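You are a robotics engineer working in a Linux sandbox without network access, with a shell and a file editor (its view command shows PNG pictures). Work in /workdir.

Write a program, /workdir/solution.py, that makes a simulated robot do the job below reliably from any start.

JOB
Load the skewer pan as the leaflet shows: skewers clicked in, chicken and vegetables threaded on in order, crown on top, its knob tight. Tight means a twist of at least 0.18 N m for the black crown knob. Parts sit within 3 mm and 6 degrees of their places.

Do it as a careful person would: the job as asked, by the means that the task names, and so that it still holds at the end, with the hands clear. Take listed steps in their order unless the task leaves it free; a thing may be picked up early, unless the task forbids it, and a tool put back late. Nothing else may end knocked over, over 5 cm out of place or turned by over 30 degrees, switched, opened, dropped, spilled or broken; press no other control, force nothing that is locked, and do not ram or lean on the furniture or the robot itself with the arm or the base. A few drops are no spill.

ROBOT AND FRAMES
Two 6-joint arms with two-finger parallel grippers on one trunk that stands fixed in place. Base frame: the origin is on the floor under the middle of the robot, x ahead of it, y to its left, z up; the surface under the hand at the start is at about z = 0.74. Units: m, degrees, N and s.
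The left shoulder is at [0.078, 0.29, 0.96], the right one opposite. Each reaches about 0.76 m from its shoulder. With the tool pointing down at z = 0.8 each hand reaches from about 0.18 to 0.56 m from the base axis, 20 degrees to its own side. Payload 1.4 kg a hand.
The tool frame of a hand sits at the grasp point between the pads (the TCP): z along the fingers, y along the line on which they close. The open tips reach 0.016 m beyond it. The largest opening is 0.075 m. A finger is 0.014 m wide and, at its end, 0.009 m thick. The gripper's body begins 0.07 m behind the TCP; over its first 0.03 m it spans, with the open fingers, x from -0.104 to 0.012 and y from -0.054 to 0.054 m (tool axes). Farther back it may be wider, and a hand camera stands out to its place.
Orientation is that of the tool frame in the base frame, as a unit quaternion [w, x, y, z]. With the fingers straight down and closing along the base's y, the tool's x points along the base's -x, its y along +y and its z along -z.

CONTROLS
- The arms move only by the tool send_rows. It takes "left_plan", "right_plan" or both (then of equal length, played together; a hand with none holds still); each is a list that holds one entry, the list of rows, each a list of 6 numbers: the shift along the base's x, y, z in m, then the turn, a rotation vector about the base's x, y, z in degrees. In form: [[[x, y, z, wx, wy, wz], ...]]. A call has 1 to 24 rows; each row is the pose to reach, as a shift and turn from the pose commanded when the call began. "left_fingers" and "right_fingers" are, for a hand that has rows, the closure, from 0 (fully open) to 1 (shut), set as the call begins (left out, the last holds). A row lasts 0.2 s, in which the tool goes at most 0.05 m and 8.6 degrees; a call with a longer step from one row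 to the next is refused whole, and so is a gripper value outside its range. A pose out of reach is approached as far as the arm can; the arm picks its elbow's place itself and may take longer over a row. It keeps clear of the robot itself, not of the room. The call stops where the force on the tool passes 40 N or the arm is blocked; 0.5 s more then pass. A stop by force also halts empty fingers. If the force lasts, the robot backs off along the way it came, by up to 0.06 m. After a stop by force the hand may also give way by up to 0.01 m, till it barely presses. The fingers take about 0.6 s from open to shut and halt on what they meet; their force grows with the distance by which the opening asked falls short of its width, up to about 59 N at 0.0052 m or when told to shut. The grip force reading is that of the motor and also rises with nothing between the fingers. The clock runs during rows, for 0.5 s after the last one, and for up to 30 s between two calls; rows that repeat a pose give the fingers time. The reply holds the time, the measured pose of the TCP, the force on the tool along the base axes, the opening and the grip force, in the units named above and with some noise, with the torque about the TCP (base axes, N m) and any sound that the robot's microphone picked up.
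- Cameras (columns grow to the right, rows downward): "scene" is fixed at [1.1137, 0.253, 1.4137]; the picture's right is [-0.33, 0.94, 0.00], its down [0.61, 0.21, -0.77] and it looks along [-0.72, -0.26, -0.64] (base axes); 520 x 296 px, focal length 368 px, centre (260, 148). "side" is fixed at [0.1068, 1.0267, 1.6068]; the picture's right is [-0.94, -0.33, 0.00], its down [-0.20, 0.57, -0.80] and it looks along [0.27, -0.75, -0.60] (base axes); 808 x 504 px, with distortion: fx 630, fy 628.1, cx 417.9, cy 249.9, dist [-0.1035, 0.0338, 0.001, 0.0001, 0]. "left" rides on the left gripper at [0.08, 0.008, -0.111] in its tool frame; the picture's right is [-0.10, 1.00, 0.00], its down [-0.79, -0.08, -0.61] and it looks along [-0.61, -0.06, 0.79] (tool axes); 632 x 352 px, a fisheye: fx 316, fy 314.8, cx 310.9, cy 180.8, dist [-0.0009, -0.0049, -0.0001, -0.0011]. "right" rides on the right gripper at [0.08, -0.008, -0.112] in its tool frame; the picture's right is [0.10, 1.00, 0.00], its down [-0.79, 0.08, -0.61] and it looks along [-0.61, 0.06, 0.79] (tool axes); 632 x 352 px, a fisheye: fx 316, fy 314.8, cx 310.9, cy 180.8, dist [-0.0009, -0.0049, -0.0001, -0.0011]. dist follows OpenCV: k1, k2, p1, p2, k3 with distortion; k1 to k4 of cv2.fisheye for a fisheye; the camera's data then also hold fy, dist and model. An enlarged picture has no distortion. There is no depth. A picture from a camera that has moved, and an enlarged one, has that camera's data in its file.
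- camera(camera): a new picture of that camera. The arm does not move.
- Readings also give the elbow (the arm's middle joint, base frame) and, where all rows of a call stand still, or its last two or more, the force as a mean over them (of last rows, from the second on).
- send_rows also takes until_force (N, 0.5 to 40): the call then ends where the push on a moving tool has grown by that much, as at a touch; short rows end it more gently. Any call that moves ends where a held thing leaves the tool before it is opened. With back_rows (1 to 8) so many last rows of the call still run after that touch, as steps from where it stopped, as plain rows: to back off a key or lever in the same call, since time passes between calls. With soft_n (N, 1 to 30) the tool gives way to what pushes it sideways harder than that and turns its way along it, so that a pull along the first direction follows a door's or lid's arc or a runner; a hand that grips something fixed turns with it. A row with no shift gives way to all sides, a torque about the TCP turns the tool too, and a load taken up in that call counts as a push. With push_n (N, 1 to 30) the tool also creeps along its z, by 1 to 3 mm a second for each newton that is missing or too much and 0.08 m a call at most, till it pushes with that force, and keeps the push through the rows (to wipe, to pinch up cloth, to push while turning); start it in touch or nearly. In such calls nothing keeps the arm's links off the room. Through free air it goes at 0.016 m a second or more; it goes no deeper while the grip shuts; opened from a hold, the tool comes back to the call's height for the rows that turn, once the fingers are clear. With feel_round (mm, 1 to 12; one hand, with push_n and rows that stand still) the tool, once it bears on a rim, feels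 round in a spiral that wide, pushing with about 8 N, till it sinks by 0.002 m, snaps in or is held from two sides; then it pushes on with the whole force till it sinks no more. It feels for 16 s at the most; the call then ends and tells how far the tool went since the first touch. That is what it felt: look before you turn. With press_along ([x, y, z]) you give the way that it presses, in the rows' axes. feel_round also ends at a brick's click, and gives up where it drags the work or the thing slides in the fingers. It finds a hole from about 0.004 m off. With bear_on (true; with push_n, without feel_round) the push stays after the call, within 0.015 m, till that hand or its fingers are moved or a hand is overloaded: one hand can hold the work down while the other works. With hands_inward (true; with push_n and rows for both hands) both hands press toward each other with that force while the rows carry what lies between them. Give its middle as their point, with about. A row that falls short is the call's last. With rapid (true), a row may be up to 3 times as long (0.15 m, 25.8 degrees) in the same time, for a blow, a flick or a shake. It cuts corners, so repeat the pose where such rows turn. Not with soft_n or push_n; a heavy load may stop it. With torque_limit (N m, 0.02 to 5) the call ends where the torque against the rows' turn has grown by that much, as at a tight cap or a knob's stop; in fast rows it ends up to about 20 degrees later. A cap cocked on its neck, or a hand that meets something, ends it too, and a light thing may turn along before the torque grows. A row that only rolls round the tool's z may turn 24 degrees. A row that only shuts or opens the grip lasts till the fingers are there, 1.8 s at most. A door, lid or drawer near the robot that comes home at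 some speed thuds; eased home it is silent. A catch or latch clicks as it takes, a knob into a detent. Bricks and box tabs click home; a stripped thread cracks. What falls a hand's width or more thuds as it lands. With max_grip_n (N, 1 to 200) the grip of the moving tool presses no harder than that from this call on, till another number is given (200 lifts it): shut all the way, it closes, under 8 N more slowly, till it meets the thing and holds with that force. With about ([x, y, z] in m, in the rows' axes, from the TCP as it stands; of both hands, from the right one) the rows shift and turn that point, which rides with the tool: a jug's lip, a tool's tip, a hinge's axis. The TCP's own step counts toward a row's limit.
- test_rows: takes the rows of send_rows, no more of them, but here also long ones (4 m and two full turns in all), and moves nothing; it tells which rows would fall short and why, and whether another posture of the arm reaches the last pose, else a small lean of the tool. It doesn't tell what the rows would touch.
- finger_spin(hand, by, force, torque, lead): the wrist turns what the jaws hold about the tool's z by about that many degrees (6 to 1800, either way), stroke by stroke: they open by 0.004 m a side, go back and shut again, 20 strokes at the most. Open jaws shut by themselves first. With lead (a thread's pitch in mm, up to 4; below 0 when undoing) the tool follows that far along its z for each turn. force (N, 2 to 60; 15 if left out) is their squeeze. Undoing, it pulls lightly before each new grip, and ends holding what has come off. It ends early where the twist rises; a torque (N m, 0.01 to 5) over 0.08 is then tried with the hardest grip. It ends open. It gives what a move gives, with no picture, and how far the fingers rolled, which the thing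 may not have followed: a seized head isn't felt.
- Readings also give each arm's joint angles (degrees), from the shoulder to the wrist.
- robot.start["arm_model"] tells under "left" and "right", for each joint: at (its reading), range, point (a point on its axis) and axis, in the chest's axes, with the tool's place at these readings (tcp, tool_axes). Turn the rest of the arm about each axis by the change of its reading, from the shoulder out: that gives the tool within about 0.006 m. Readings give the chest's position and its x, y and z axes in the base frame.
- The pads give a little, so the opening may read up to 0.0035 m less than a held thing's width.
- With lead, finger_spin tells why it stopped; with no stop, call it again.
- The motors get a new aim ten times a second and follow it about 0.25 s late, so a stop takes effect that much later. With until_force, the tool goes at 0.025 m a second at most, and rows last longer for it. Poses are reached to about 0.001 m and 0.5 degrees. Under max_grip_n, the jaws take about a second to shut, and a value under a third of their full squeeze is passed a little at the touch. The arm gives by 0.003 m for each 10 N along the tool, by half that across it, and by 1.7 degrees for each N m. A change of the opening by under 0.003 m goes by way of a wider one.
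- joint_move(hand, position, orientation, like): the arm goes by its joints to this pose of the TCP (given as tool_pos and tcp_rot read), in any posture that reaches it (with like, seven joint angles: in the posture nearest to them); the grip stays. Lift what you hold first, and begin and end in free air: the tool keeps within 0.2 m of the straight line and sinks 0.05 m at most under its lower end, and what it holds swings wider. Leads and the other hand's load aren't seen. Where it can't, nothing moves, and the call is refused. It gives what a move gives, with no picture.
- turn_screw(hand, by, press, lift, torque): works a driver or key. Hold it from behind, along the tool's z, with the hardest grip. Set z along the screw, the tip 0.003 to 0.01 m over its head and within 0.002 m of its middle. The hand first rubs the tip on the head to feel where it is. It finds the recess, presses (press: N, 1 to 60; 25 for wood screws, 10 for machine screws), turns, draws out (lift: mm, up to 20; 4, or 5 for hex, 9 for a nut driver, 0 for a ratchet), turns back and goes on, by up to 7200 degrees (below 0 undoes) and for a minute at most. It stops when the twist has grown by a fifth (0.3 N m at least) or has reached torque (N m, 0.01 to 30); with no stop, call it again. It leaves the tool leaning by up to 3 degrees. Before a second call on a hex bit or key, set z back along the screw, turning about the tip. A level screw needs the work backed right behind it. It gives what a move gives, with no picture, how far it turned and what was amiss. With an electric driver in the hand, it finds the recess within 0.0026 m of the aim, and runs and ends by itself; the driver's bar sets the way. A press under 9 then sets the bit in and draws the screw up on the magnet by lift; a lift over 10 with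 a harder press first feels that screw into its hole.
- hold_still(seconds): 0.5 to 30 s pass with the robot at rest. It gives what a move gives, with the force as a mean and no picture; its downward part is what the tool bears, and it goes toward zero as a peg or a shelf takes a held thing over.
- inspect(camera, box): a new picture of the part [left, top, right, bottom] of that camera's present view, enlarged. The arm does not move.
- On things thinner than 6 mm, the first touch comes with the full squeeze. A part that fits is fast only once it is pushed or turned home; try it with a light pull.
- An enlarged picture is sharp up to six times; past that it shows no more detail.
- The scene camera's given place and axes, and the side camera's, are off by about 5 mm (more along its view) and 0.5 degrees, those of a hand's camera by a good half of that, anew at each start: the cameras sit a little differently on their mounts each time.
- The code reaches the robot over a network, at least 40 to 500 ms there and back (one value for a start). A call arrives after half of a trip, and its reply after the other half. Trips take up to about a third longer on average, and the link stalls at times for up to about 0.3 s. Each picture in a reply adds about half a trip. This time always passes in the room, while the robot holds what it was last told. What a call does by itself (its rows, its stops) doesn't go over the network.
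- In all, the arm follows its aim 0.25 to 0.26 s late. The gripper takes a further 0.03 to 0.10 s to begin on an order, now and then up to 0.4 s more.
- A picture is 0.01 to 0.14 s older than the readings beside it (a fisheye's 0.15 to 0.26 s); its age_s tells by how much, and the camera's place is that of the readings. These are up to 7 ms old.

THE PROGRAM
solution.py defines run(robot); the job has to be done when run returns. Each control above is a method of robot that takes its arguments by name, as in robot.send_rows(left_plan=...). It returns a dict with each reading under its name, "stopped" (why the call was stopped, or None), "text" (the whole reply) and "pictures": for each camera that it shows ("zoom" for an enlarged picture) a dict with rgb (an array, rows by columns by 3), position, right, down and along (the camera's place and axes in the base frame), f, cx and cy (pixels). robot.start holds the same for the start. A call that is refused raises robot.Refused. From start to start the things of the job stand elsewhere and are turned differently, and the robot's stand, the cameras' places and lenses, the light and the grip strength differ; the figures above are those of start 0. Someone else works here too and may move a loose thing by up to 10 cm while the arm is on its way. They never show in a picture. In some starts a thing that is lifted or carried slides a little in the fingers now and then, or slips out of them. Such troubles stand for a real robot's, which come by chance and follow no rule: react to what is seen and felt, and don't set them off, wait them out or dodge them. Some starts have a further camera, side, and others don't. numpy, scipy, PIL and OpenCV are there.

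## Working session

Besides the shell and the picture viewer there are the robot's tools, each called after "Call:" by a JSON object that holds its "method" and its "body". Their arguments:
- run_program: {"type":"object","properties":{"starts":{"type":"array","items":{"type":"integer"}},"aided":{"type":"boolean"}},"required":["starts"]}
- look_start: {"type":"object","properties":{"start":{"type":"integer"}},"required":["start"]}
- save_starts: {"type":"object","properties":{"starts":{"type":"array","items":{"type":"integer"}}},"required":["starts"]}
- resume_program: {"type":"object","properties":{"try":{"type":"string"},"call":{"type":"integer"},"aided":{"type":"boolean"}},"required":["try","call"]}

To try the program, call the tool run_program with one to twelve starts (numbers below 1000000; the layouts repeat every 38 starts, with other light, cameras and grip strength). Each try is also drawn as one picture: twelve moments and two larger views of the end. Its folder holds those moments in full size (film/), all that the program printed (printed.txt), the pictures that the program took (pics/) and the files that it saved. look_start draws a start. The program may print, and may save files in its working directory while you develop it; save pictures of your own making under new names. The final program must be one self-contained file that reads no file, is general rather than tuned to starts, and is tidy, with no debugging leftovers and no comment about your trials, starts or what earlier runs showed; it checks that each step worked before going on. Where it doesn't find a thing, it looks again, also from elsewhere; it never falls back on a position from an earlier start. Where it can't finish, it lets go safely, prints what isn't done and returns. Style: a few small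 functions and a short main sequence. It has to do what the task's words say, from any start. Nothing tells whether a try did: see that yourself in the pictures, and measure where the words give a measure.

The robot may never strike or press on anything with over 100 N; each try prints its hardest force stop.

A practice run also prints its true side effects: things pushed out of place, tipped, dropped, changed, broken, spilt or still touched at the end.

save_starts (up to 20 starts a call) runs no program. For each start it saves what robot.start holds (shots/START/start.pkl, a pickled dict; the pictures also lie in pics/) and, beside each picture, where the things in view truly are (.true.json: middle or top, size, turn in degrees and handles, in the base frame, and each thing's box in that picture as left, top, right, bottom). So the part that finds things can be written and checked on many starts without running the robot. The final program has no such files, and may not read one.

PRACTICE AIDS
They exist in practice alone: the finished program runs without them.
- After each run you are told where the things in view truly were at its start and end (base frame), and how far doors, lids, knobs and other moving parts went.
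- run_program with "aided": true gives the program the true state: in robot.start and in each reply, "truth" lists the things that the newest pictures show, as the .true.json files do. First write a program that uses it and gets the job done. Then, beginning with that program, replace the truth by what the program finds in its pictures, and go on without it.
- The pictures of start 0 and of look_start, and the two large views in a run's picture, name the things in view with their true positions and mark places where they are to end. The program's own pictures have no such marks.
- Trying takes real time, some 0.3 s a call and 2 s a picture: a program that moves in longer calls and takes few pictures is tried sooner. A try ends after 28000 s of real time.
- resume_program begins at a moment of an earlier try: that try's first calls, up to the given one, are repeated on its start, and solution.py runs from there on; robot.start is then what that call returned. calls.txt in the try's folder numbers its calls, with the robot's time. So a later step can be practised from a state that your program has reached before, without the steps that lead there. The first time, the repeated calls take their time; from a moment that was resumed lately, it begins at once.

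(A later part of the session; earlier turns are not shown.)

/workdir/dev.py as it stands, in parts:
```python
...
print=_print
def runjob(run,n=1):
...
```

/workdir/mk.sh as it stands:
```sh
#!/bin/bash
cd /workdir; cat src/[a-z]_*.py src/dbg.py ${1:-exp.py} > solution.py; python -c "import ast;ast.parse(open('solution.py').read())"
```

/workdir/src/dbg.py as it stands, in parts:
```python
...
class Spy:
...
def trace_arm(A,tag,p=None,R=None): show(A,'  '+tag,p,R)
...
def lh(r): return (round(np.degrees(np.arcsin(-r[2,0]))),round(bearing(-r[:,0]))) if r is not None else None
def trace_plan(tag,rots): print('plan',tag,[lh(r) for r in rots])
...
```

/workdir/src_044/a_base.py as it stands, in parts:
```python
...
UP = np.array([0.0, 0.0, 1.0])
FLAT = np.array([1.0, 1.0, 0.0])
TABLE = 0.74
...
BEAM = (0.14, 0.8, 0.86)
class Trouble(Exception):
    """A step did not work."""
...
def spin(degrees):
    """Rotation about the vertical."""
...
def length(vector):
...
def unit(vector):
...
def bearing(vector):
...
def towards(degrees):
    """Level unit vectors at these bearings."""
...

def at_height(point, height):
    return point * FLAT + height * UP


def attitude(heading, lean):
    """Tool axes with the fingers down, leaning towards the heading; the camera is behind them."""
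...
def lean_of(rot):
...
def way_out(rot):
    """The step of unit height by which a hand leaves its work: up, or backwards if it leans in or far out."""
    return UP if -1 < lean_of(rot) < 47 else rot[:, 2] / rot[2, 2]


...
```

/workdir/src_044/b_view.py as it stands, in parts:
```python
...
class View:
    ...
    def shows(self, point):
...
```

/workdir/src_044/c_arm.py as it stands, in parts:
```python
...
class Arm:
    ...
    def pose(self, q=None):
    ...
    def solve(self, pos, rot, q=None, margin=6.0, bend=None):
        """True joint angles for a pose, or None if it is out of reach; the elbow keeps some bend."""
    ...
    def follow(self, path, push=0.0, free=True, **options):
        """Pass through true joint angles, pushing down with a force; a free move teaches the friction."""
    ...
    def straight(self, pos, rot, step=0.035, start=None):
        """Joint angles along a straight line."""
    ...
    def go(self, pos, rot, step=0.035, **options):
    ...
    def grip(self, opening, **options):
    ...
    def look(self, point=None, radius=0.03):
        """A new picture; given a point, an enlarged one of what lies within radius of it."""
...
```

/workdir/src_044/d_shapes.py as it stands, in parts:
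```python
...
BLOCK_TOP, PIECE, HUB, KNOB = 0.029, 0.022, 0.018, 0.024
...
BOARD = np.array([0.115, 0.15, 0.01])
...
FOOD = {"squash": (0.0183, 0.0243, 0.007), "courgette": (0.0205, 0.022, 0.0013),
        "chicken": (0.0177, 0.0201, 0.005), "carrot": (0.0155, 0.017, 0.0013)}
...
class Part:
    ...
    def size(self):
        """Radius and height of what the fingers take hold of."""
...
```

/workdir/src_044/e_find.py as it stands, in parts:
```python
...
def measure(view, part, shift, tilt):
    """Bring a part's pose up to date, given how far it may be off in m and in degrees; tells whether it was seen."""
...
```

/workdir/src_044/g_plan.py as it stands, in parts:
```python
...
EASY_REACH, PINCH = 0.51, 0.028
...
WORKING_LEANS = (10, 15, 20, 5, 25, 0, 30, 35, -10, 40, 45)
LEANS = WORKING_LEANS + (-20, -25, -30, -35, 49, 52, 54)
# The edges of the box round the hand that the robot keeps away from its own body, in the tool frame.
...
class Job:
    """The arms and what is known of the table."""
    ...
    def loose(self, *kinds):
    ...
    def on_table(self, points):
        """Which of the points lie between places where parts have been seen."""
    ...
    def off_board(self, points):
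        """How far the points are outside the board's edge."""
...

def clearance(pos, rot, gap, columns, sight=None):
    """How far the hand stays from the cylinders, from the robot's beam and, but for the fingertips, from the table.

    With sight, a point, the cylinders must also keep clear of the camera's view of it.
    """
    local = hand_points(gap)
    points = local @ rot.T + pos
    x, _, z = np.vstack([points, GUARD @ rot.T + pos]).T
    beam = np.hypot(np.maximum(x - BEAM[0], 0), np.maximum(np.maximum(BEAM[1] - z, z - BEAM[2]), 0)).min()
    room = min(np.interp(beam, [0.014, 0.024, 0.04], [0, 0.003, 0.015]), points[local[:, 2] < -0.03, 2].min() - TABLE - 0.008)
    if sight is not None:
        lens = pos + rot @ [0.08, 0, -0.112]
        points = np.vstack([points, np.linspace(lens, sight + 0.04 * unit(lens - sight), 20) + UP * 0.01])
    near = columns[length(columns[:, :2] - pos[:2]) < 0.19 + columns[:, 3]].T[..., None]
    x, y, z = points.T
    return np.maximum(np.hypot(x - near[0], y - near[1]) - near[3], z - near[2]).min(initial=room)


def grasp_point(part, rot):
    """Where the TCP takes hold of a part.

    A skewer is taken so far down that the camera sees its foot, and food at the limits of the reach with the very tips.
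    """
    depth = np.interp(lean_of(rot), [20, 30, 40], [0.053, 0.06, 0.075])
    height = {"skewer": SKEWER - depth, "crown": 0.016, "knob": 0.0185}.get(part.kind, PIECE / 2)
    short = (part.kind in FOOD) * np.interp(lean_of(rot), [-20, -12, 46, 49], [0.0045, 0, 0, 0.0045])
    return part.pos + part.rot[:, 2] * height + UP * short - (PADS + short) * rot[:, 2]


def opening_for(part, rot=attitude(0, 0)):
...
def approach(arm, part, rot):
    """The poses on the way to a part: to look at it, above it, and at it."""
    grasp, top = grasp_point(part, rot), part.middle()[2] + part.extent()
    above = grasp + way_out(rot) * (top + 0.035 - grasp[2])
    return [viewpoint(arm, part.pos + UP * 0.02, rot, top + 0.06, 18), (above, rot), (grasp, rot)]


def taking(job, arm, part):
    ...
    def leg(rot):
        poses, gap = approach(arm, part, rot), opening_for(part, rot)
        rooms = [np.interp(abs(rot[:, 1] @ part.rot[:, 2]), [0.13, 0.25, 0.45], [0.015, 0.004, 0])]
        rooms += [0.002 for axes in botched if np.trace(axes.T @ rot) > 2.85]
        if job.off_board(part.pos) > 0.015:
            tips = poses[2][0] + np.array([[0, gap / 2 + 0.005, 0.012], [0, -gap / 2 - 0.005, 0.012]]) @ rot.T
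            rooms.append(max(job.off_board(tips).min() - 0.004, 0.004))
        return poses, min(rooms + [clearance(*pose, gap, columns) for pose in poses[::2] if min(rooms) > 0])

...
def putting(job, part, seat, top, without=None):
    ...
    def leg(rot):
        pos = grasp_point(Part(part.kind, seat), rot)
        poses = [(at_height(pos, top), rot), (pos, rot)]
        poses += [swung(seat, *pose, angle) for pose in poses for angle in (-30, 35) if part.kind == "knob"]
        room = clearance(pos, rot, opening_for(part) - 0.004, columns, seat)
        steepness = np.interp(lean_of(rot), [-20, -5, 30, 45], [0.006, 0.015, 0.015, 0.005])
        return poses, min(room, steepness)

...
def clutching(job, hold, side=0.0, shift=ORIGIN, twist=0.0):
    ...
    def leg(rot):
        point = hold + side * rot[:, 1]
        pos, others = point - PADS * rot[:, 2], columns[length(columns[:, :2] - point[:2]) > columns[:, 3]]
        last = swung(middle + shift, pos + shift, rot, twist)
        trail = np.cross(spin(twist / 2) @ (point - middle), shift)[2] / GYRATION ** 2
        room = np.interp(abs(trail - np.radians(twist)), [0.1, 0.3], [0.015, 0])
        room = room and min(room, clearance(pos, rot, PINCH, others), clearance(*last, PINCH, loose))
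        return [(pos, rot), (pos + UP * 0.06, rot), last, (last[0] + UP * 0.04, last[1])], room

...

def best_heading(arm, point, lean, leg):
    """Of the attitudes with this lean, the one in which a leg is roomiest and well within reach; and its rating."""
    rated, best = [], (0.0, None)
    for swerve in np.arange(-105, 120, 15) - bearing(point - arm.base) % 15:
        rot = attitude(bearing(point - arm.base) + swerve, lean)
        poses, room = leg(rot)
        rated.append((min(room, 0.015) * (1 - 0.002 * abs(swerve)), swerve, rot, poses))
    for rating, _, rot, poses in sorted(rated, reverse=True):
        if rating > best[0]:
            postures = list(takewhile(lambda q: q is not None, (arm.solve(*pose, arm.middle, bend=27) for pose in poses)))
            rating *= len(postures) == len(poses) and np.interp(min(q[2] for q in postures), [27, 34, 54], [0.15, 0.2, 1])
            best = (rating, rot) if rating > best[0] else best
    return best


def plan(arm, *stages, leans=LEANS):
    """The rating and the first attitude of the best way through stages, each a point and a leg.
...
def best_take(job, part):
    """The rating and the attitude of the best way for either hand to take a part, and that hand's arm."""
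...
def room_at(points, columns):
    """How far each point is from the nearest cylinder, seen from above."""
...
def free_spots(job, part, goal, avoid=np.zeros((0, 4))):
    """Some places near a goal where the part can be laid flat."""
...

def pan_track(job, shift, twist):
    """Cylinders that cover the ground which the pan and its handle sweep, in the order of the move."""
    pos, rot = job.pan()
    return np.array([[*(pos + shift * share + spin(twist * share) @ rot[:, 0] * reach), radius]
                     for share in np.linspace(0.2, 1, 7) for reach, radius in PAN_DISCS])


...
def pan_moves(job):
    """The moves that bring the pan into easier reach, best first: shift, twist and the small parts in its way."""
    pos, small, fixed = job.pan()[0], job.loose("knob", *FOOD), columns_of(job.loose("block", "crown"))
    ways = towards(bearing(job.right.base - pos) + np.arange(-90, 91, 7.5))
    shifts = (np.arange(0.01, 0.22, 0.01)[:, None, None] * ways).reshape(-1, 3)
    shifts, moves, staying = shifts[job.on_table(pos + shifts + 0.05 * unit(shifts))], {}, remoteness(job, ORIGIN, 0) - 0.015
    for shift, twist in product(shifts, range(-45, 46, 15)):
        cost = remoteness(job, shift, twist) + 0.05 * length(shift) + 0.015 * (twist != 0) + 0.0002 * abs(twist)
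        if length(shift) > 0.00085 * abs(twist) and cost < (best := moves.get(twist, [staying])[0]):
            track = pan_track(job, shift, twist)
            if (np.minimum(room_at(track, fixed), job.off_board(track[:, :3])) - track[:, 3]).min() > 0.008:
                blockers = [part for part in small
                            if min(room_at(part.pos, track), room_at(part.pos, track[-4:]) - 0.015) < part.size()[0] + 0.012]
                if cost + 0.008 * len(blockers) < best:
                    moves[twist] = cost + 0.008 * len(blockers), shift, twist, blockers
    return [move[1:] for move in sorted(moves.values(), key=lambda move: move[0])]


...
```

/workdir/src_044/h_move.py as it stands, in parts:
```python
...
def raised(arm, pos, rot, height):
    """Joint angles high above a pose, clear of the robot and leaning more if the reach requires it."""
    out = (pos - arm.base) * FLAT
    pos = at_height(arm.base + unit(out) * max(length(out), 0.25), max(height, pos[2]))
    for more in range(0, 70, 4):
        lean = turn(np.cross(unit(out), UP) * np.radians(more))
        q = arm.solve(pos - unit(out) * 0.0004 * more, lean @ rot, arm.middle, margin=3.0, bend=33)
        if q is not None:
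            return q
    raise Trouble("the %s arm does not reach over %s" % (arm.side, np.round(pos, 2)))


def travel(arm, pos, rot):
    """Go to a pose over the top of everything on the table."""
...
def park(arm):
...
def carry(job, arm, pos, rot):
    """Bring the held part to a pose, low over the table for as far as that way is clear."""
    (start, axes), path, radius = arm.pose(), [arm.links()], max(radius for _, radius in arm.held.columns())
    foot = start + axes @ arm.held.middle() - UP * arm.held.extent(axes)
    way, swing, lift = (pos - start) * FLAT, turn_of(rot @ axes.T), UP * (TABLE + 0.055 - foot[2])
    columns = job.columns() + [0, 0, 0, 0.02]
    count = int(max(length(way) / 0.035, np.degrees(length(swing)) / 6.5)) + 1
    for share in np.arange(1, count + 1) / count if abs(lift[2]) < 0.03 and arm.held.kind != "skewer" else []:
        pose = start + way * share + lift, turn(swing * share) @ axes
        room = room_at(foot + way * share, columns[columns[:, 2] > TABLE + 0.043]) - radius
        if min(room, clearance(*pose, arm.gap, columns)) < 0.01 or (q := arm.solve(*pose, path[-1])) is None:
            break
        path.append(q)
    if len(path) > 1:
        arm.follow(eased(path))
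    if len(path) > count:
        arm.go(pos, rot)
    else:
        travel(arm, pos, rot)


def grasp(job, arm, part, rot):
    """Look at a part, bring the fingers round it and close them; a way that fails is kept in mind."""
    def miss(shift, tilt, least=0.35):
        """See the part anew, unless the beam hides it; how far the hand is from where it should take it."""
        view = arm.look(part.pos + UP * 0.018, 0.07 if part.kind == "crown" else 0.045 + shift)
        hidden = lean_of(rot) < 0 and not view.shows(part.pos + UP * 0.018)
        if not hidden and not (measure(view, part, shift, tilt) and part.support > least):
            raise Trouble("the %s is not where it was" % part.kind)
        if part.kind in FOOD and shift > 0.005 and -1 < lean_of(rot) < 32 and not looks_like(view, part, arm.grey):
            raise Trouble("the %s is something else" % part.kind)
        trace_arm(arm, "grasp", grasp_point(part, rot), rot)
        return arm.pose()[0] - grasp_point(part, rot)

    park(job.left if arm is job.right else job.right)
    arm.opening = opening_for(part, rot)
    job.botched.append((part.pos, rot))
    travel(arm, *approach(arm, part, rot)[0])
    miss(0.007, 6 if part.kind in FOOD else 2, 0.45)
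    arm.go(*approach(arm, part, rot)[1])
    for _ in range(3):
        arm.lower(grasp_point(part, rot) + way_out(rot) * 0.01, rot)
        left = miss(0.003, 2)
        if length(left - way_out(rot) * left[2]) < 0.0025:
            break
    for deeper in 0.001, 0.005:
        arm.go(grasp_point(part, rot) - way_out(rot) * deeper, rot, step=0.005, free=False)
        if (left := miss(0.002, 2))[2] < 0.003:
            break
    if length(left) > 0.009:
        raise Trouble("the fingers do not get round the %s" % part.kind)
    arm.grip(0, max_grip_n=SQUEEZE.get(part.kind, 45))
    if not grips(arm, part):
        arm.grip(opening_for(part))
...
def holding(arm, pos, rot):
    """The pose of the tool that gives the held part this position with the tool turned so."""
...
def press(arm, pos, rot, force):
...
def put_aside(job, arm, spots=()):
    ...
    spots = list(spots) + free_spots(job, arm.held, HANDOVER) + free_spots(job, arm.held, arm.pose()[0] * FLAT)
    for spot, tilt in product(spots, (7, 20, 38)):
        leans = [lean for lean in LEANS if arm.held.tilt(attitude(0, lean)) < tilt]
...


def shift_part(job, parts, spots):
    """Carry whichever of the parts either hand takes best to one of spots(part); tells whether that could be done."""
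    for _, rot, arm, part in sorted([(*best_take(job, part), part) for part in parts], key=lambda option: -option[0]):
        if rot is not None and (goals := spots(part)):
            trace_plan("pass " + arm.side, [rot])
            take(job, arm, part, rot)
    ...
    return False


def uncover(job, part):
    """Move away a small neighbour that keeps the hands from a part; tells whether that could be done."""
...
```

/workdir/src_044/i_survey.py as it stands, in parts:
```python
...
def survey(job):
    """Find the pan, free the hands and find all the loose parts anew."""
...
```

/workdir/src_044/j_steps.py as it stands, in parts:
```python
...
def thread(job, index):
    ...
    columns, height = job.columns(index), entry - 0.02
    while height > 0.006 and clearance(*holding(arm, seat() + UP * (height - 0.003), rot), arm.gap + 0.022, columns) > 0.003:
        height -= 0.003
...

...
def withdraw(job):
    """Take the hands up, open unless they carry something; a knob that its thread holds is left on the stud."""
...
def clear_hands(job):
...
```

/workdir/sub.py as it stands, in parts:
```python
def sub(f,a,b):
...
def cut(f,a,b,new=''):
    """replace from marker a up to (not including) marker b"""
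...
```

```bash
cd /workdir; cat sub.py; cat > e1.py <<'E'
from sub import *
# board as a floor
sub('g_','def clearance(pos, rot, gap, columns, sight=None):\n    """How far the hand stays from the cylinders, from the robot\'s beam and, but for the fingertips, from the table.',
 'def clearance(job, pos, rot, gap, columns, sight=None):\n    """How far the hand stays from the cylinders, the robot\'s beam and, but for the fingertips, table and board.')
sub('g_','''    room = min(np.interp(beam, [0.014, 0.024, 0.04], [0, 0.003, 0.015]), points[local[:, 2] < -0.03, 2].min() - TABLE - 0.008)
''','''    low = points[(local[:, 2] < -0.03) & (points[:, 2] < TABLE + 0.04)]
    floor = (low[:, 2] - TABLE - BOARD[2] * (job.off_board(low) < 0.005)).min(initial=1.0)
    room = min(np.interp(beam, [0.014, 0.024, 0.04], [0, 0.003, 0.015]), floor - 0.005)
''')
sub('g_','[clearance(*pose, gap, columns) for pose','[clearance(job, *pose, gap, columns) for pose')
sub('g_','room = clearance(pos, rot, opening_for(part)','room = clearance(job, pos, rot, opening_for(part)')
sub('g_','clearance(pos, rot, PINCH, others), clearance(*last, PINCH, loose)','clearance(job, pos, rot, PINCH, others), clearance(job, *last, PINCH, loose)')
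sub('h_','clearance(*pose, arm.gap, columns)','clearance(job, *pose, arm.gap, columns)')
sub('j_','clearance(*holding(','clearance(job, *holding(')
sub('g_','LEANS = WORKING_LEANS + (-20, -25, -30, -35, 49, 52, 54)','LEANS = WORKING_LEANS + (-20, -25, -30)\n# For sliding a piece: the roll of the hand and its leans. Rolled, it reaches farthest.\nSLIDING = [(0, (0, -10, -20, -25, -30, -35, -40)), (90, (45, 50, 55, 60, 65)), (-90, (45, 50, 55, 60, 65))]')
sub('g_','''    A skewer is taken so far down that the camera sees its foot, and food at the limits of the reach with the very tips.
''','''    A skewer is taken so far down that the camera sees its foot, and food close to the robot with the very tips.
''')
sub('g_','np.interp(lean_of(rot), [-20, -12, 46, 49], [0.0045, 0, 0, 0.0045])','np.interp(lean_of(rot), [-20, -12], [0.004, 0])')
sub('g_','def best_heading(','''def sliding(job, part, shift, roll):
    """The leg that sets the shut fingertips on a piece of food, with the hand rolled about them, and slides it."""
    def leg(level):
        rot = level @ spin(roll)
        pos = part.pos + UP * PIECE - rot @ (0.016 * UP - 0.005 * unit(rot[2] * FLAT))
        poses = [(pos + way_out(rot) * 0.03, rot), (pos, rot), (pos + shift, rot)]
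        return poses, min(clearance(job, *pose, 0.0, columns) for pose in poses[1:])

    columns = job.columns(without=part)
    return leg


def best_heading(''')
sub('g_','def pan_track(','''def best_slide(job, part):
    """The rating and the attitude of the best way to slide a piece of food to a handier place, the arm and the leg."""
    def awkwardness(points):
        far = np.min([length((points - arm.base) * FLAT) for arm in (job.left, job.right)], 0) - 0.6
        near = BEAM[0] + 0.1 - points[..., 0]
        return np.maximum(far, 0) + np.maximum(near, 0) - 0.5 * np.minimum(room_at(points, columns), 0.06)

    columns, shifts = job.columns(part), fan(np.arange(0.02, 0.13, 0.01), np.arange(0, 360, 15))
    track = part.pos + np.linspace(0.3, 1, 8)[:, None, None] * shifts
    free = np.minimum(room_at(track, columns), job.off_board(track)).min(0) > part.size()[0] + 0.002
    gains = (awkwardness(part.pos) - awkwardness(track[-1]) - 0.15 * length(shifts)) * free * job.on_table(track[-1])
    legs = [(sliding(job, part, shifts[np.argmax(gains)], roll), leans) for roll, leans in SLIDING if gains.max() > 0.008]
    options = [(*plan(arm, (part.pos, leg), leans=leans), arm, leg) for arm in (job.left, job.right) for leg, leans in legs]
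    return max(options, key=lambda option: option[0], default=(0, None, None, None))


def pan_track(''')
sub('g_','''    ways = towards(bearing(job.right.base - pos) + np.arange(-90, 91, 7.5))
    shifts = (np.arange(0.01, 0.22, 0.01)[:, None, None] * ways).reshape(-1, 3)
''','''    shifts = fan(np.arange(0.01, 0.22, 0.01), bearing(job.right.base - pos) + np.arange(-90, 91, 7.5))
''')
sub('a_','def at_height(','''def fan(lengths, bearings):
    """Level vectors of all these lengths at all these bearings."""
    return (lengths[:, None, None] * towards(bearings)).reshape(-1, 3)


def at_height(''')
sub('a_','''    """The step of unit height by which a hand leaves its work: up, or backwards if it leans in or far out."""
    return UP if -1 < lean_of(rot) < 47 else rot[:, 2] / rot[2, 2]''','''    """The step of unit height by which a hand leaves its work: up, or backwards if it leans in."""
    return UP if lean_of(rot) > -1 else rot[:, 2] / rot[2, 2]''')
sub('h_','margin=3.0, bend=33)','margin=3.0, bend=42)')
sub('h_','''    if length(left) > 0.009:''','''    if length(left) > 0.009 or left[2] > 0.005 and lean_of(rot) < -12:''')
sub('h_','product(spots, (7, 20, 38)):','product(spots, (7, 20, 38) if arm.held.kind in FOOD else (7,)):')
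sub('h_','def shift_part(job, parts, spots):','''def slide(job, part):
    """Slide a piece of food that is hard to take to a handier place; tells whether there was a way."""
    _, level, arm, leg = best_slide(job, part)
    if level is None:
        return False
    trace_plan("slide %s %s" % (arm.side, (leg(level)[0][2][0] - leg(level)[0][1][0]) * 1000), [level])
    park(job.left if arm is job.right else job.right)
    arm.grip(0.001)
    travel(arm, *leg(level)[0][0])
    for height in 0.012, 0.006:
        see_again(arm, part, 0.005, 2)
        (pos, rot), (end, _) = leg(level)[0][1:]
        arm.go(pos + way_out(rot) * height, rot, step=0.005)
        trace_arm(arm, "slide", pos, rot)
    press(arm, pos - UP * 0.002, rot, 2)
    trace_arm(arm, "pressed", pos, rot)
    arm.look(part.pos + UP * 0.018, 0.06)
    arm.follow(arm.straight(end - UP * 0.002, rot, 0.006), push=2.0, free=False)
    trace_arm(arm, "slid", end, rot)
    arm.look(part.pos + end - pos + UP * 0.018, 0.06)
    arm.go(end + way_out(rot) * 0.04, rot, step=0.012)
    part.pos = part.pos + end - pos
    see_again(arm, part, 0.01, 2)
    return True


def shift_part(job, parts, spots):''')
sub('h_','''def grasp(job, arm, part, rot):''','''def see_again(arm, part, shift, tilt):
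    """Measure a part anew, unless the robot's beam hides it; returns the view."""
    view = arm.look(part.pos + UP * 0.018, 0.07 if part.kind == "crown" else 0.045 + shift)
    hidden = lean_of(arm.pose()[1]) < 0 and not view.shows(part.pos + [-0.01, 0, 0.018])
    if not hidden and not (measure(view, part, shift, tilt) and (shift < 0.006 or part.support > 0.45)):
        raise Trouble("the %s is not where it was" % part.kind)
    return view


def grasp(job, arm, part, rot):''')
cut('h_','    def miss(shift, tilt, least=0.35):','        if part.kind in FOOD and shift > 0.005','''    def miss(shift, tilt):
        """See the part anew; how far the hand is from where it should take it."""
        view = see_again(arm, part, shift, tilt)
''')
sub('h_','miss(0.007, 6 if part.kind in FOOD else 2, 0.45)','miss(0.007, 6 if part.kind in FOOD else 2)')
E
python e1.py && sed -n '/^def see_again/,/^    park/p' src/h_move.py
cat > q1.py <<'E'
from dev import *
import time
for run in '044_start134','044_start135','044_start138','044_start139','043_start80','044_start118','043_start85','043_start86','044_start146':
    job=runjob(run)
    for p in job.loose(*FOOD):
        if p.pos[0]<.225 or length((p.pos-job.left.base)*FLAT)>.64:
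            t=time.time();a=best_take(job,p);b=best_slide(job,p)
            print(run,p.kind,p.pos[:2],'take %.1f'%(a[0]*1000),lh(a[1]),a[2].side,'| slide %.1f'%(b[0]*1000),*([lh(b[1]),b[2].side,(b[3](b[1])[0][2][0]-b[3](b[1])[0][1][0])[:2]*1000,np.round(b[3](b[1])[0][1][1][2,1])] if b[1] is not None else []),'%.0fs'%(time.time()-t))
E
python q1.py
```

```text
def sub(f,a,b):
    f='/workdir/src/'+[g for g in __import__('os').listdir('/workdir/src') if g.startswith(f)][0];s=open(f).read();assert s.count(a)==1,(f,s.count(a),a);open(f,'w').write(s.replace(a,b))
def cut(f,a,b,new=''):
    """replace from marker a up to (not including) marker b"""
    f='/workdir/src/'+[g for g in __import__('os').listdir('/workdir/src') if g.startswith(f)][0];s=open(f).read();i=s.index(a);j=s.index(b,i) if b else len(s);open(f,'w').write(s[:i]+new+s[j:])
def see_again(arm, part, shift, tilt):
    """Measure a part anew, unless the robot's beam hides it; returns the view."""
    view = arm.look(part.pos + UP * 0.018, 0.07 if part.kind == "crown" else 0.045 + shift)
    hidden = lean_of(arm.pose()[1]) < 0 and not view.shows(part.pos + [-0.01, 0, 0.018])
    if not hidden and not (measure(view, part, shift, tilt) and (shift < 0.006 or part.support > 0.45)):
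        raise Trouble("the %s is not where it was" % part.kind)
    return view


def grasp(job, arm, part, rot):
    """Look at a part, bring the fingers round it and close them; a way that fails is kept in mind."""
    def miss(shift, tilt):
        """See the part anew; how far the hand is from where it should take it."""
        view = see_again(arm, part, shift, tilt)
        if part.kind in FOOD and shift > 0.005 and -1 < lean_of(rot) < 32 and not looks_like(view, part, arm.grey):
            raise Trouble("the %s is something else" % part.kind)
        trace_arm(arm, "grasp", grasp_point(part, rot), rot)
        return arm.pose()[0] - grasp_point(part, rot)

    park(job.left if arm is job.right else job.right)
044_start134 carrot [ 0.20 -0.06] take 0.3 None left | slide 9.8 (-10, 0) right [43.30 25.00] 0.0 2s
044_start134 chicken [0.18 0.26] take 5.9 (-20, 0) left | slide 0.0 1s
044_start135 squash [0.73 0.05] take 0.3 None left | slide 14.4 (50, -30) left [-67.61  18.12] 1.0 12s
044_start135 courgette [0.72 0.34] take 10.5 (45, -15) left | slide 14.9 (45, 0) left [-60.00   0.00] 1.0 11s
044_start135 squash [0.70 0.14] take 6.7 (40, -15) left | slide 15.0 (45, -15) left [-35.00  60.62] 1.0 11s
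044_start138 carrot [ 0.18 -0.08] take 1.5 (-25, 15) right | slide 0.3 2s
044_start138 chicken [0.21 0.31] take 12.8 (-20, -15) left | slide 14.9 (-20, 0) left [ 34.64 -20.00] 0.0 3s
044_start138 chicken [0.16 0.13] take 0.5 (-30, 0) left | slide 0.3 1s
044_start139 carrot [0.69 0.06] take 0.3 None left | slide 14.5 (50, -30) left [-35.36  35.36] 1.0 10s
044_start139 courgette [0.75 0.30] take 0.3 None left | slide 14.1 (55, -15) left [-86.93 -23.29] 1.0 11s
044_start139 chicken [0.70 0.38] take 2.4 (45, 0) left | slide 14.8 (45, 0) left [-38.64 -10.35] 1.0 9s
043_start80 squash [ 0.19 -0.02] take 9.9 (-20, 0) right | slide 6.4 (-20, 0) right [34.64 20.00] 0.0 2s
043_start80 chicken [0.19 0.36] take 13.9 (-20, 0) left | slide 11.4 (-20, 0) left [ 38.64 -10.35] 0.0 2s
043_start80 chicken [0.21 0.08] take 13.3 (-20, 0) left | slide 0.0 0s
043_start80 courgette [0.21 0.24] take 13.2 (-20, 0) left | slide 0.0 1s
044_start118 squash [ 0.19 -0.03] take 8.5 (-20, 0) right | slide 9.1 (-20, 0) right [34.64 20.00] 0.0 2s
044_start118 chicken [0.19 0.36] take 13.4 (-20, 0) left | slide 8.6 (-20, 0) left [ 38.64 -10.35] 0.0 1s
044_start118 chicken [0.21 0.08] take 13.8 (-20, -15) left | slide 0.0 1s
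044_start118 courgette [0.20 0.24] take 13.5 (-20, 0) left | slide 0.0 1s
043_start85 courgette [0.66 0.01] take 5.5 (45, -45) left | slide 14.9 (45, -30) left [-49.50  49.50] 1.0 7s
043_start85 chicken [0.71 0.17] take 10.5 (45, -15) left | slide 14.9 (45, -15) left [-70.00   0.00] 1.0 11s
043_start86 chicken [0.71 0.16] take 13.3 (45, -15) left | slide 14.9 (45, -15) left [-60.62  35.00] 1.0 8s
```

```bash
cd /workdir; cat > q1.py <<'E'
from dev import *
import time
job=runjob('044_start138')
for p in job.loose(*FOOD):
    if p.pos[0]<.2:
        print(p.kind,p.pos*1000,job.off_board(p.pos))
        for arm in job.left,job.right:
          for sh in ([.02,0,0],[.03,.03,0],[.02,-.03,0]):
            leg=sliding(job,p,np.array(sh),0);o=[]
            for lean in -20,-25,-30,-35,-40,-45:
                r=[(leg(attitude(h,lean))[1],h,all(arm.solve(*q,arm.middle) is not None for q in leg(attitude(h,lean))[0])) for h in (-45,-30,-15,0,15,30,45)]
                b=max(r);o.append('%d: %.1f h%d %d'%(lean,b[0]*1000,b[1],b[2]))
            print(arm.side,sh,o)
E
python q1.py
```

```text
carrot [180.53 -76.68 745.19] 0.05016850635167202
left [0.02, 0, 0] ['-20: 0.0 h45 1', '-25: 0.0 h45 1', '-30: 0.0 h45 1', '-35: 0.0 h45 1', '-40: 0.2 h15 1', '-45: -5.3 h45 1']
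left [0.03, 0.03, 0] ['-20: 0.0 h45 1', '-25: 0.0 h45 1', '-30: 0.0 h45 1', '-35: 0.0 h45 1', '-40: 0.2 h15 1', '-45: -5.3 h45 1']
left [0.02, -0.03, 0] ['-20: 0.0 h45 1', '-25: 0.0 h45 1', '-30: 0.0 h45 1', '-35: 0.0 h45 1', '-40: 0.0 h45 1', '-45: -5.3 h45 1']
right [0.02, 0, 0] ['-20: 0.0 h45 1', '-25: 0.0 h45 1', '-30: 0.0 h45 1', '-35: 0.0 h45 1', '-40: 0.2 h15 1', '-45: -5.3 h45 0']
right [0.03, 0.03, 0] ['-20: 0.0 h45 1', '-25: 0.0 h45 1', '-30: 0.0 h45 1', '-35: 0.0 h45 1', '-40: 0.2 h15 1', '-45: -5.3 h45 0']
right [0.02, -0.03, 0] ['-20: 0.0 h45 1', '-25: 0.0 h45 1', '-30: 0.0 h45 1', '-35: 0.0 h45 1', '-40: 0.0 h45 0', '-45: -5.3 h45 0']
chicken [159.53 131.27 746.21] 0.05078365021686358
left [0.02, 0, 0] ['-20: 0.0 h45 1', '-25: 0.0 h45 1', '-30: 0.0 h45 1', '-35: 0.0 h45 1', '-40: 0.0 h-30 1', '-45: -4.3 h0 1']
left [0.03, 0.03, 0] ['-20: 0.0 h45 1', '-25: 0.0 h45 1', '-30: 0.0 h45 1', '-35: 0.0 h45 1', '-40: 0.0 h-45 1', '-45: -4.3 h-45 1']
left [0.02, -0.03, 0] ['-20: 0.0 h45 1', '-25: 0.0 h45 1', '-30: 0.0 h45 1', '-35: 0.0 h45 1', '-40: 0.0 h-15 1', '-45: -4.3 h-15 1']
right [0.02, 0, 0] ['-20: 0.0 h45 0', '-25: 0.0 h45 0', '-30: 0.0 h45 0', '-35: 0.0 h45 0', '-40: 0.0 h-30 1', '-45: -4.3 h0 0']
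right [0.03, 0.03, 0] ['-20: 0.0 h45 0', '-25: 0.0 h45 0', '-30: 0.0 h45 0', '-35: 0.0 h45 0', '-40: 0.0 h-45 1', '-45: -4.3 h-45 1']
right [0.02, -0.03, 0] ['-20: 0.0 h45 0', '-25: 0.0 h45 0', '-30: 0.0 h45 0', '-35: 0.0 h45 0', '-40: 0.0 h-15 1', '-45: -4.3 h-15 1']
```

```bash
cd /workdir; sed -i "s/runjob('044_start138')/runjob('044_start138',3)/" q1.py; cat >> q1.py <<'E'
for p in job.loose(*FOOD):
    a=best_take(job,p);b=best_slide(job,p);print(p.kind,p.pos,a[0]*1000,lh(a[1]),b[0]*1000,lh(b[1]))
E
python q1.py
```

```text
carrot [178.99 -73.88 745.14] 0.04878942238099157
left [0.02, 0, 0] ['-20: 2.4 h0 1', '-25: 2.8 h0 1', '-30: 3.2 h0 1', '-35: 0.0 h45 1', '-40: 0.0 h45 1', '-45: -5.4 h45 1']
left [0.03, 0.03, 0] ['-20: 2.4 h0 1', '-25: 2.8 h0 1', '-30: 3.2 h0 1', '-35: 0.0 h45 1', '-40: 0.0 h45 1', '-45: -5.4 h45 1']
left [0.02, -0.03, 0] ['-20: 2.4 h0 1', '-25: 2.8 h0 1', '-30: 3.2 h0 1', '-35: 0.0 h45 1', '-40: 0.0 h45 1', '-45: -5.4 h45 1']
right [0.02, 0, 0] ['-20: 2.4 h0 1', '-25: 2.8 h0 1', '-30: 3.2 h0 1', '-35: 0.0 h45 1', '-40: 0.0 h45 0', '-45: -5.4 h45 0']
right [0.03, 0.03, 0] ['-20: 2.4 h0 1', '-25: 2.8 h0 1', '-30: 3.2 h0 1', '-35: 0.0 h45 1', '-40: 0.0 h45 0', '-45: -5.4 h45 0']
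right [0.02, -0.03, 0] ['-20: 2.4 h0 1', '-25: 2.8 h0 1', '-30: 3.2 h0 1', '-35: 0.0 h45 1', '-40: 0.0 h45 0', '-45: -5.4 h45 0']
chicken [149.72 131.37 747.11] 0.06059522453465037
left [0.02, 0, 0] ['-20: 0.0 h45 1', '-25: 0.0 h45 1', '-30: 0.0 h45 1', '-35: 0.0 h45 1', '-40: 0.0 h45 1', '-45: -3.4 h45 1']
left [0.03, 0.03, 0] ['-20: 0.0 h45 1', '-25: 0.0 h45 1', '-30: 0.0 h45 1', '-35: 0.0 h45 1', '-40: 0.0 h45 1', '-45: -3.4 h45 1']
left [0.02, -0.03, 0] ['-20: 0.0 h45 1', '-25: 0.0 h45 1', '-30: 0.0 h45 1', '-35: 0.0 h45 1', '-40: 0.0 h45 1', '-45: -3.4 h45 1']
right [0.02, 0, 0] ['-20: 0.0 h45 0', '-25: 0.0 h45 0', '-30: 0.0 h45 0', '-35: 0.0 h45 0', '-40: 0.0 h45 0', '-45: -3.4 h45 0']
right [0.03, 0.03, 0] ['-20: 0.0 h45 0', '-25: 0.0 h45 0', '-30: 0.0 h45 0', '-35: 0.0 h45 0', '-40: 0.0 h45 0', '-45: -3.4 h45 0']
right [0.02, -0.03, 0] ['-20: 0.0 h45 0', '-25: 0.0 h45 0', '-30: 0.0 h45 0', '-35: 0.0 h45 0', '-40: 0.0 h45 0', '-45: -3.4 h45 0']
carrot [ 0.18 -0.07  0.75] 6.527351590536607 (-20, 0) 2.7901614515602815 (-30, 0)
squash [0.42 0.15 0.75] 14.813535775635229 (30, 45) 0 None
chicken [0.15 0.13 0.75] 0.3 None 0.3 None
```

```bash
cd /workdir; cat > e1.py <<'E'
from sub import *
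sub('g_','np.interp(beam, [0.014, 0.024, 0.04], [0, 0.003, 0.015]), floor - 0.005)','np.interp(beam, [0.006, 0.024, 0.04], [0, 0.003, 0.015]), floor - 0.003)')
sub('g_','rot, top + 0.06, 18), (above','rot, top + 0.06, 18 if lean_of(rot) > -22 else 26), (above')
sub('g_','(-20, -25, -30)\n','(-20, -25, -30, -35)\n')
sub('h_','''def slide(job, part):
    """Slide a piece of food that is hard to take to a handier place; tells whether there was a way."""
    _, level, arm, leg = best_slide(job, part)
    if level is None:
        return False
''','''def slide(job, part, least):
    """Slide a piece of food to a handier place; tells whether there was a way with more than the least rating."""
    rating, level, arm, leg = best_slide(job, part)
    if rating <= least:
        return False
''')
cut('h_','    for _, rot, arm, part in sorted([(*best_take','            trace_plan("pass "','''    for rating, rot, arm, part in sorted([(*best_take(job, part), part) for part in parts], key=lambda option: -option[0]):
        if rating < 0.006 and part.kind in FOOD and spots(part) and slide(job, part, 1.5 * rating):
            _, rot, arm = best_take(job, part)
        if rot is not None and (goals := spots(part)):
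''')
E
python e1.py; cat > exp.py <<'E'
def run(robot):
    robot = Spy(robot)
    job = Job(robot)
    for n in range(4):
        try:
            withdraw(job); survey(job)
            hard = [p for p in job.loose(*FOOD) if p.pos[0] < .2 or length((p.pos - job.left.base) * FLAT) > .655]
            print("HARD", [(p.kind, p.pos * 1000) for p in hard])
            for p in hard:
                for k in range(4):
                    if shift_part(job, [p], lambda part: free_spots(job, part, np.array([.42, .15, TABLE]))): print("MOVED", p.kind); break
                    if not uncover(job, p): print("NOWAY", p.kind); break
            break
        except (Trouble, robot.Refused) as trouble:
            print("TROUBLE", trouble); job.surveys += 1
    clear_hands(job)
E
./mk.sh; cat > q1.py <<'E'
from dev import *
job=runjob('044_start138',3)
for p in job.loose(*FOOD):
    a=best_take(job,p);b=best_slide(job,p);print(p.kind,p.pos,a[0]*1000,lh(a[1]),b[0]*1000,lh(b[1]))
E
python q1.py
```

```text
carrot [ 0.18 -0.07  0.75] 6.527351590536607 (-20, 0) 2.7901614515602815 (-30, 0)
squash [0.42 0.15 0.75] 14.813535775635229 (30, 45) 0 None
chicken [0.15 0.13 0.75] 0.699447925840157 (-35, 0) 0.3 None
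```

Call:
{"method": "run_program", "body": {"starts": [135,139,134,138], "aided": true}}

```text
start 135: the program ran to its end; ended at 307 s after 136 calls; force stops 0; side effects: none; picture: runs/045_start135/film.png
truly, at the start (base frame, m): skewer pan middle [0.645, -0.19, 0.821], turned -88.0 degrees; squash round middle [0.735, 0.054, 0.751], turned 11.0 degrees; chicken chunk middle [0.377, 0.285, 0.751], turned -67.0 degrees; courgette round middle [0.727, 0.329, 0.751], turned 177.0 degrees; carrot round middle [0.372, 0.017, 0.751], turned -33.0 degrees; courgette round middle [0.558, 0.227, 0.761], turned 19.0 degrees; chicken chunk middle [0.373, 0.18, 0.751], turned 166.0 degrees; courgette round middle [0.441, -0.043, 0.751], turned -114.0 degrees; squash round middle [0.563, 0.301, 0.761], turned 26.0 degrees; carrot round middle [0.56, 0.064, 0.761], turned 45.0 degrees; chicken chunk middle [0.433, 0.354, 0.751], turned -31.0 degrees; carrot round middle [0.549, 0.125, 0.761], turned 171.0 degrees; squash round middle [0.704, 0.133, 0.751], turned 50.0 degrees; three-armed crown middle [0.445, -0.355, 0.749], turned 159.0 degrees; steel skewer middle [0.466, -0.108, 0.823], turned -86.0 degrees; steel skewer middle [0.469, -0.153, 0.823], turned -86.0 degrees
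truly, at the end (base frame, m): skewer pan middle [0.645, -0.19, 0.821], turned -88.0 degrees; squash round middle [0.447, 0.121, 0.761], turned -17.0 degrees; chicken chunk middle [0.377, 0.285, 0.751], turned -67.0 degrees; courgette round middle [0.453, 0.218, 0.761], turned -179.0 degrees; carrot round middle [0.372, 0.017, 0.751], turned -33.0 degrees; courgette round middle [0.558, 0.227, 0.761], turned 19.0 degrees; chicken chunk middle [0.373, 0.18, 0.751], turned 166.0 degrees; courgette round middle [0.441, -0.043, 0.751], turned -114.0 degrees; squash round middle [0.563, 0.301, 0.761], turned 26.0 degrees; carrot round middle [0.56, 0.064, 0.761], turned 44.0 degrees; chicken chunk middle [0.433, 0.354, 0.751], turned -31.0 degrees; carrot round middle [0.549, 0.125, 0.761], turned 171.0 degrees; squash round middle [0.501, 0.167, 0.761], turned 63.0 degrees; three-armed crown middle [0.445, -0.355, 0.749], turned 159.0 degrees; steel skewer middle [0.466, -0.108, 0.823], turned -86.0 degrees; steel skewer middle [0.469, -0.153, 0.823], turned -86.0 degrees

start 139: the program ran to its end; ended at 464 s after 202 calls; force stops 0; side effects: none; picture: runs/045_start139/film.png
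truly, at the start (base frame, m): skewer pan middle [0.63, -0.162, 0.821], turned -87.0 degrees; squash round middle [0.388, 0.042, 0.751], turned 77.0 degrees; chicken chunk middle [0.459, 0.362, 0.761], turned 139.0 degrees; courgette round middle [0.591, 0.316, 0.761], turned -132.0 degrees; carrot round middle [0.553, 0.199, 0.761], turned 123.0 degrees; courgette round middle [0.578, 0.016, 0.751], turned -90.0 degrees; chicken chunk middle [0.71, 0.378, 0.751], turned 94.0 degrees; courgette round middle [0.76, 0.3, 0.751], turned 172.0 degrees; squash round middle [0.466, 0.085, 0.761], turned -103.0 degrees; carrot round middle [0.698, 0.06, 0.751], turned -26.0 degrees; chicken chunk middle [0.504, 0.291, 0.761], turned -7.0 degrees; carrot round middle [0.371, 0.292, 0.751], turned -127.0 degrees; squash round middle [0.621, 0.174, 0.761], turned 16.0 degrees; three-armed crown middle [0.448, -0.291, 0.749], turned 85.0 degrees; steel skewer middle [0.42, -0.055, 0.823], turned -97.0 degrees; steel skewer middle [0.415, -0.1, 0.823], turned -97.0 degrees
truly, at the end (base frame, m): skewer pan middle [0.63, -0.162, 0.821], turned -87.0 degrees; squash round middle [0.388, 0.042, 0.751], turned 77.0 degrees; chicken chunk middle [0.459, 0.362, 0.761], turned 139.0 degrees; courgette round middle [0.591, 0.316, 0.761], turned -132.0 degrees; carrot round middle [0.553, 0.199, 0.761], turned 123.0 degrees; courgette round middle [0.578, 0.016, 0.751], turned -90.0 degrees; chicken chunk middle [0.71, 0.378, 0.751], turned 94.0 degrees; courgette round middle [0.442, 0.191, 0.761], turned 140.0 degrees; squash round middle [0.466, 0.085, 0.761], turned -103.0 degrees; carrot round middle [0.644, 0.012, 0.751], turned -26.0 degrees; chicken chunk middle [0.504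, 0.291, 0.761], turned -7.0 degrees; carrot round middle [0.371, 0.292, 0.751], turned -127.0 degrees; squash round middle [0.621, 0.174, 0.761], turned 16.0 degrees; three-armed crown middle [0.448, -0.291, 0.749], turned 85.0 degrees; steel skewer middle [0.42, -0.055, 0.823], turned -97.0 degrees; steel skewer middle [0.415, -0.1, 0.823], turned -97.0 degrees

start 134: the program ran to its end; ended at 446 s after 256 calls; force stops 0; side effects: none; picture: runs/045_start134/film.png
truly, at the start (base frame, m): skewer pan middle [0.413, -0.183, 0.821], turned -90.0 degrees; squash round middle [0.328, 0.062, 0.761], turned -108.0 degrees; chicken chunk middle [0.223, 0.375, 0.751], turned 93.0 degrees; courgette round middle [0.228, 0.126, 0.761], turned -118.0 degrees; carrot round middle [0.57, 0.378, 0.751], turned 81.0 degrees; courgette round middle [0.312, -0.012, 0.751], turned -3.0 degrees; chicken chunk middle [0.173, 0.255, 0.751], turned -84.0 degrees; courgette round middle [0.498, 0.05, 0.751], turned 80.0 degrees; squash round middle [0.322, 0.222, 0.761], turned 18.0 degrees; carrot round middle [0.194, -0.061, 0.751], turned -75.0 degrees; chicken chunk middle [0.248, 0.308, 0.761], turned 28.0 degrees; carrot round middle [0.377, 0.325, 0.757], turned 9.0 degrees; squash round middle [0.523, 0.286, 0.751], turned 19.0 degrees; three-armed crown middle [0.214, -0.327, 0.749], turned 173.0 degrees; steel skewer middle [0.225, -0.12, 0.823], turned -93.0 degrees; steel skewer middle [0.223, -0.164, 0.823], turned -93.0 degrees
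truly, at the end (base frame, m): skewer pan middle [0.413, -0.183, 0.821], turned -90.0 degrees; squash round middle [0.328, 0.062, 0.761], turned -108.0 degrees; chicken chunk middle [0.223, 0.375, 0.751], turned 93.0 degrees; courgette round middle [0.228, 0.126, 0.761], turned -118.0 degrees; carrot round middle [0.57, 0.378, 0.751], turned 81.0 degrees; courgette round middle [0.312, -0.012, 0.751], turned -3.0 degrees; chicken chunk middle [0.492, 0.17, 0.751], turned -160.0 degrees; courgette round middle [0.498, 0.05, 0.751], turned 80.0 degrees; squash round middle [0.322, 0.222, 0.761], turned 18.0 degrees; carrot round middle [0.403, 0.138, 0.761], turned -163.0 degrees; chicken chunk middle [0.248, 0.308, 0.761], turned 28.0 degrees; carrot round middle [0.377, 0.325, 0.757], turned 9.0 degrees; squash round middle [0.523, 0.286, 0.751], turned 19.0 degrees; three-armed crown middle [0.214, -0.327, 0.749], turned 173.0 degrees; steel skewer middle [0.225, -0.12, 0.823], turned -93.0 degrees; steel skewer middle [0.223, -0.164, 0.823], turned -93.0 degrees

start 138: the program ran to its end; ended at 580 s after 349 calls; force stops 1, the hardest at 40 N; side effects: none; picture: runs/045_start138/film.png
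truly, at the start (base frame, m): skewer pan middle [0.462, -0.258, 0.821], turned -79.0 degrees; squash round middle [0.423, 0.157, 0.761], turned 145.0 degrees; chicken chunk middle [0.154, 0.129, 0.751], turned -54.0 degrees; courgette round middle [0.609, 0.185, 0.751], turned 38.0 degrees; carrot round middle [0.319, 0.143, 0.761], turned -65.0 degrees; courgette round middle [0.528, 0.29, 0.751], turned 30.0 degrees; chicken chunk middle [0.207, 0.314, 0.751], turned 121.0 degrees; courgette round middle [0.517, 0.042, 0.751], turned 54.0 degrees; squash round middle [0.31, 0.223, 0.761], turned 40.0 degrees; carrot round middle [0.367, 0.082, 0.761], turned -48.0 degrees; chicken chunk middle [0.235, 0.168, 0.761], turned 121.0 degrees; carrot round middle [0.179, -0.075, 0.751], turned 14.0 degrees; squash round middle [0.567, -0.056, 0.751], turned 119.0 degrees; three-armed crown middle [0.238, -0.412, 0.749], turned -86.0 degrees; steel skewer middle [0.285, -0.108, 0.823], turned -82.0 degrees; steel skewer middle [0.291, -0.152, 0.823], turned -82.0 degrees
truly, at the end (base frame, m): skewer pan middle [0.462, -0.258, 0.821], turned -79.0 degrees; squash round middle [0.423, 0.157, 0.761], turned 145.0 degrees; chicken chunk middle [0.154, 0.129, 0.751], turned -54.0 degrees; courgette round middle [0.609, 0.185, 0.751], turned 38.0 degrees; carrot round middle [0.319, 0.143, 0.761], turned -65.0 degrees; courgette round middle [0.528, 0.29, 0.751], turned 30.0 degrees; chicken chunk middle [0.207, 0.314, 0.751], turned 121.0 degrees; courgette round middle [0.517, 0.042, 0.751], turned 54.0 degrees; squash round middle [0.31, 0.223, 0.761], turned 40.0 degrees; carrot round middle [0.367, 0.082, 0.761], turned -48.0 degrees; chicken chunk middle [0.233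, 0.168, 0.761], turned 122.0 degrees; carrot round middle [0.396, 0.003, 0.761], turned -20.0 degrees; squash round middle [0.567, -0.056, 0.751], turned 119.0 degrees; three-armed crown middle [0.238, -0.412, 0.749], turned -86.0 degrees; steel skewer middle [0.294, -0.095, 0.823], turned -82.0 degrees; steel skewer middle [0.3, -0.139, 0.823], turned -84.0 degrees
```

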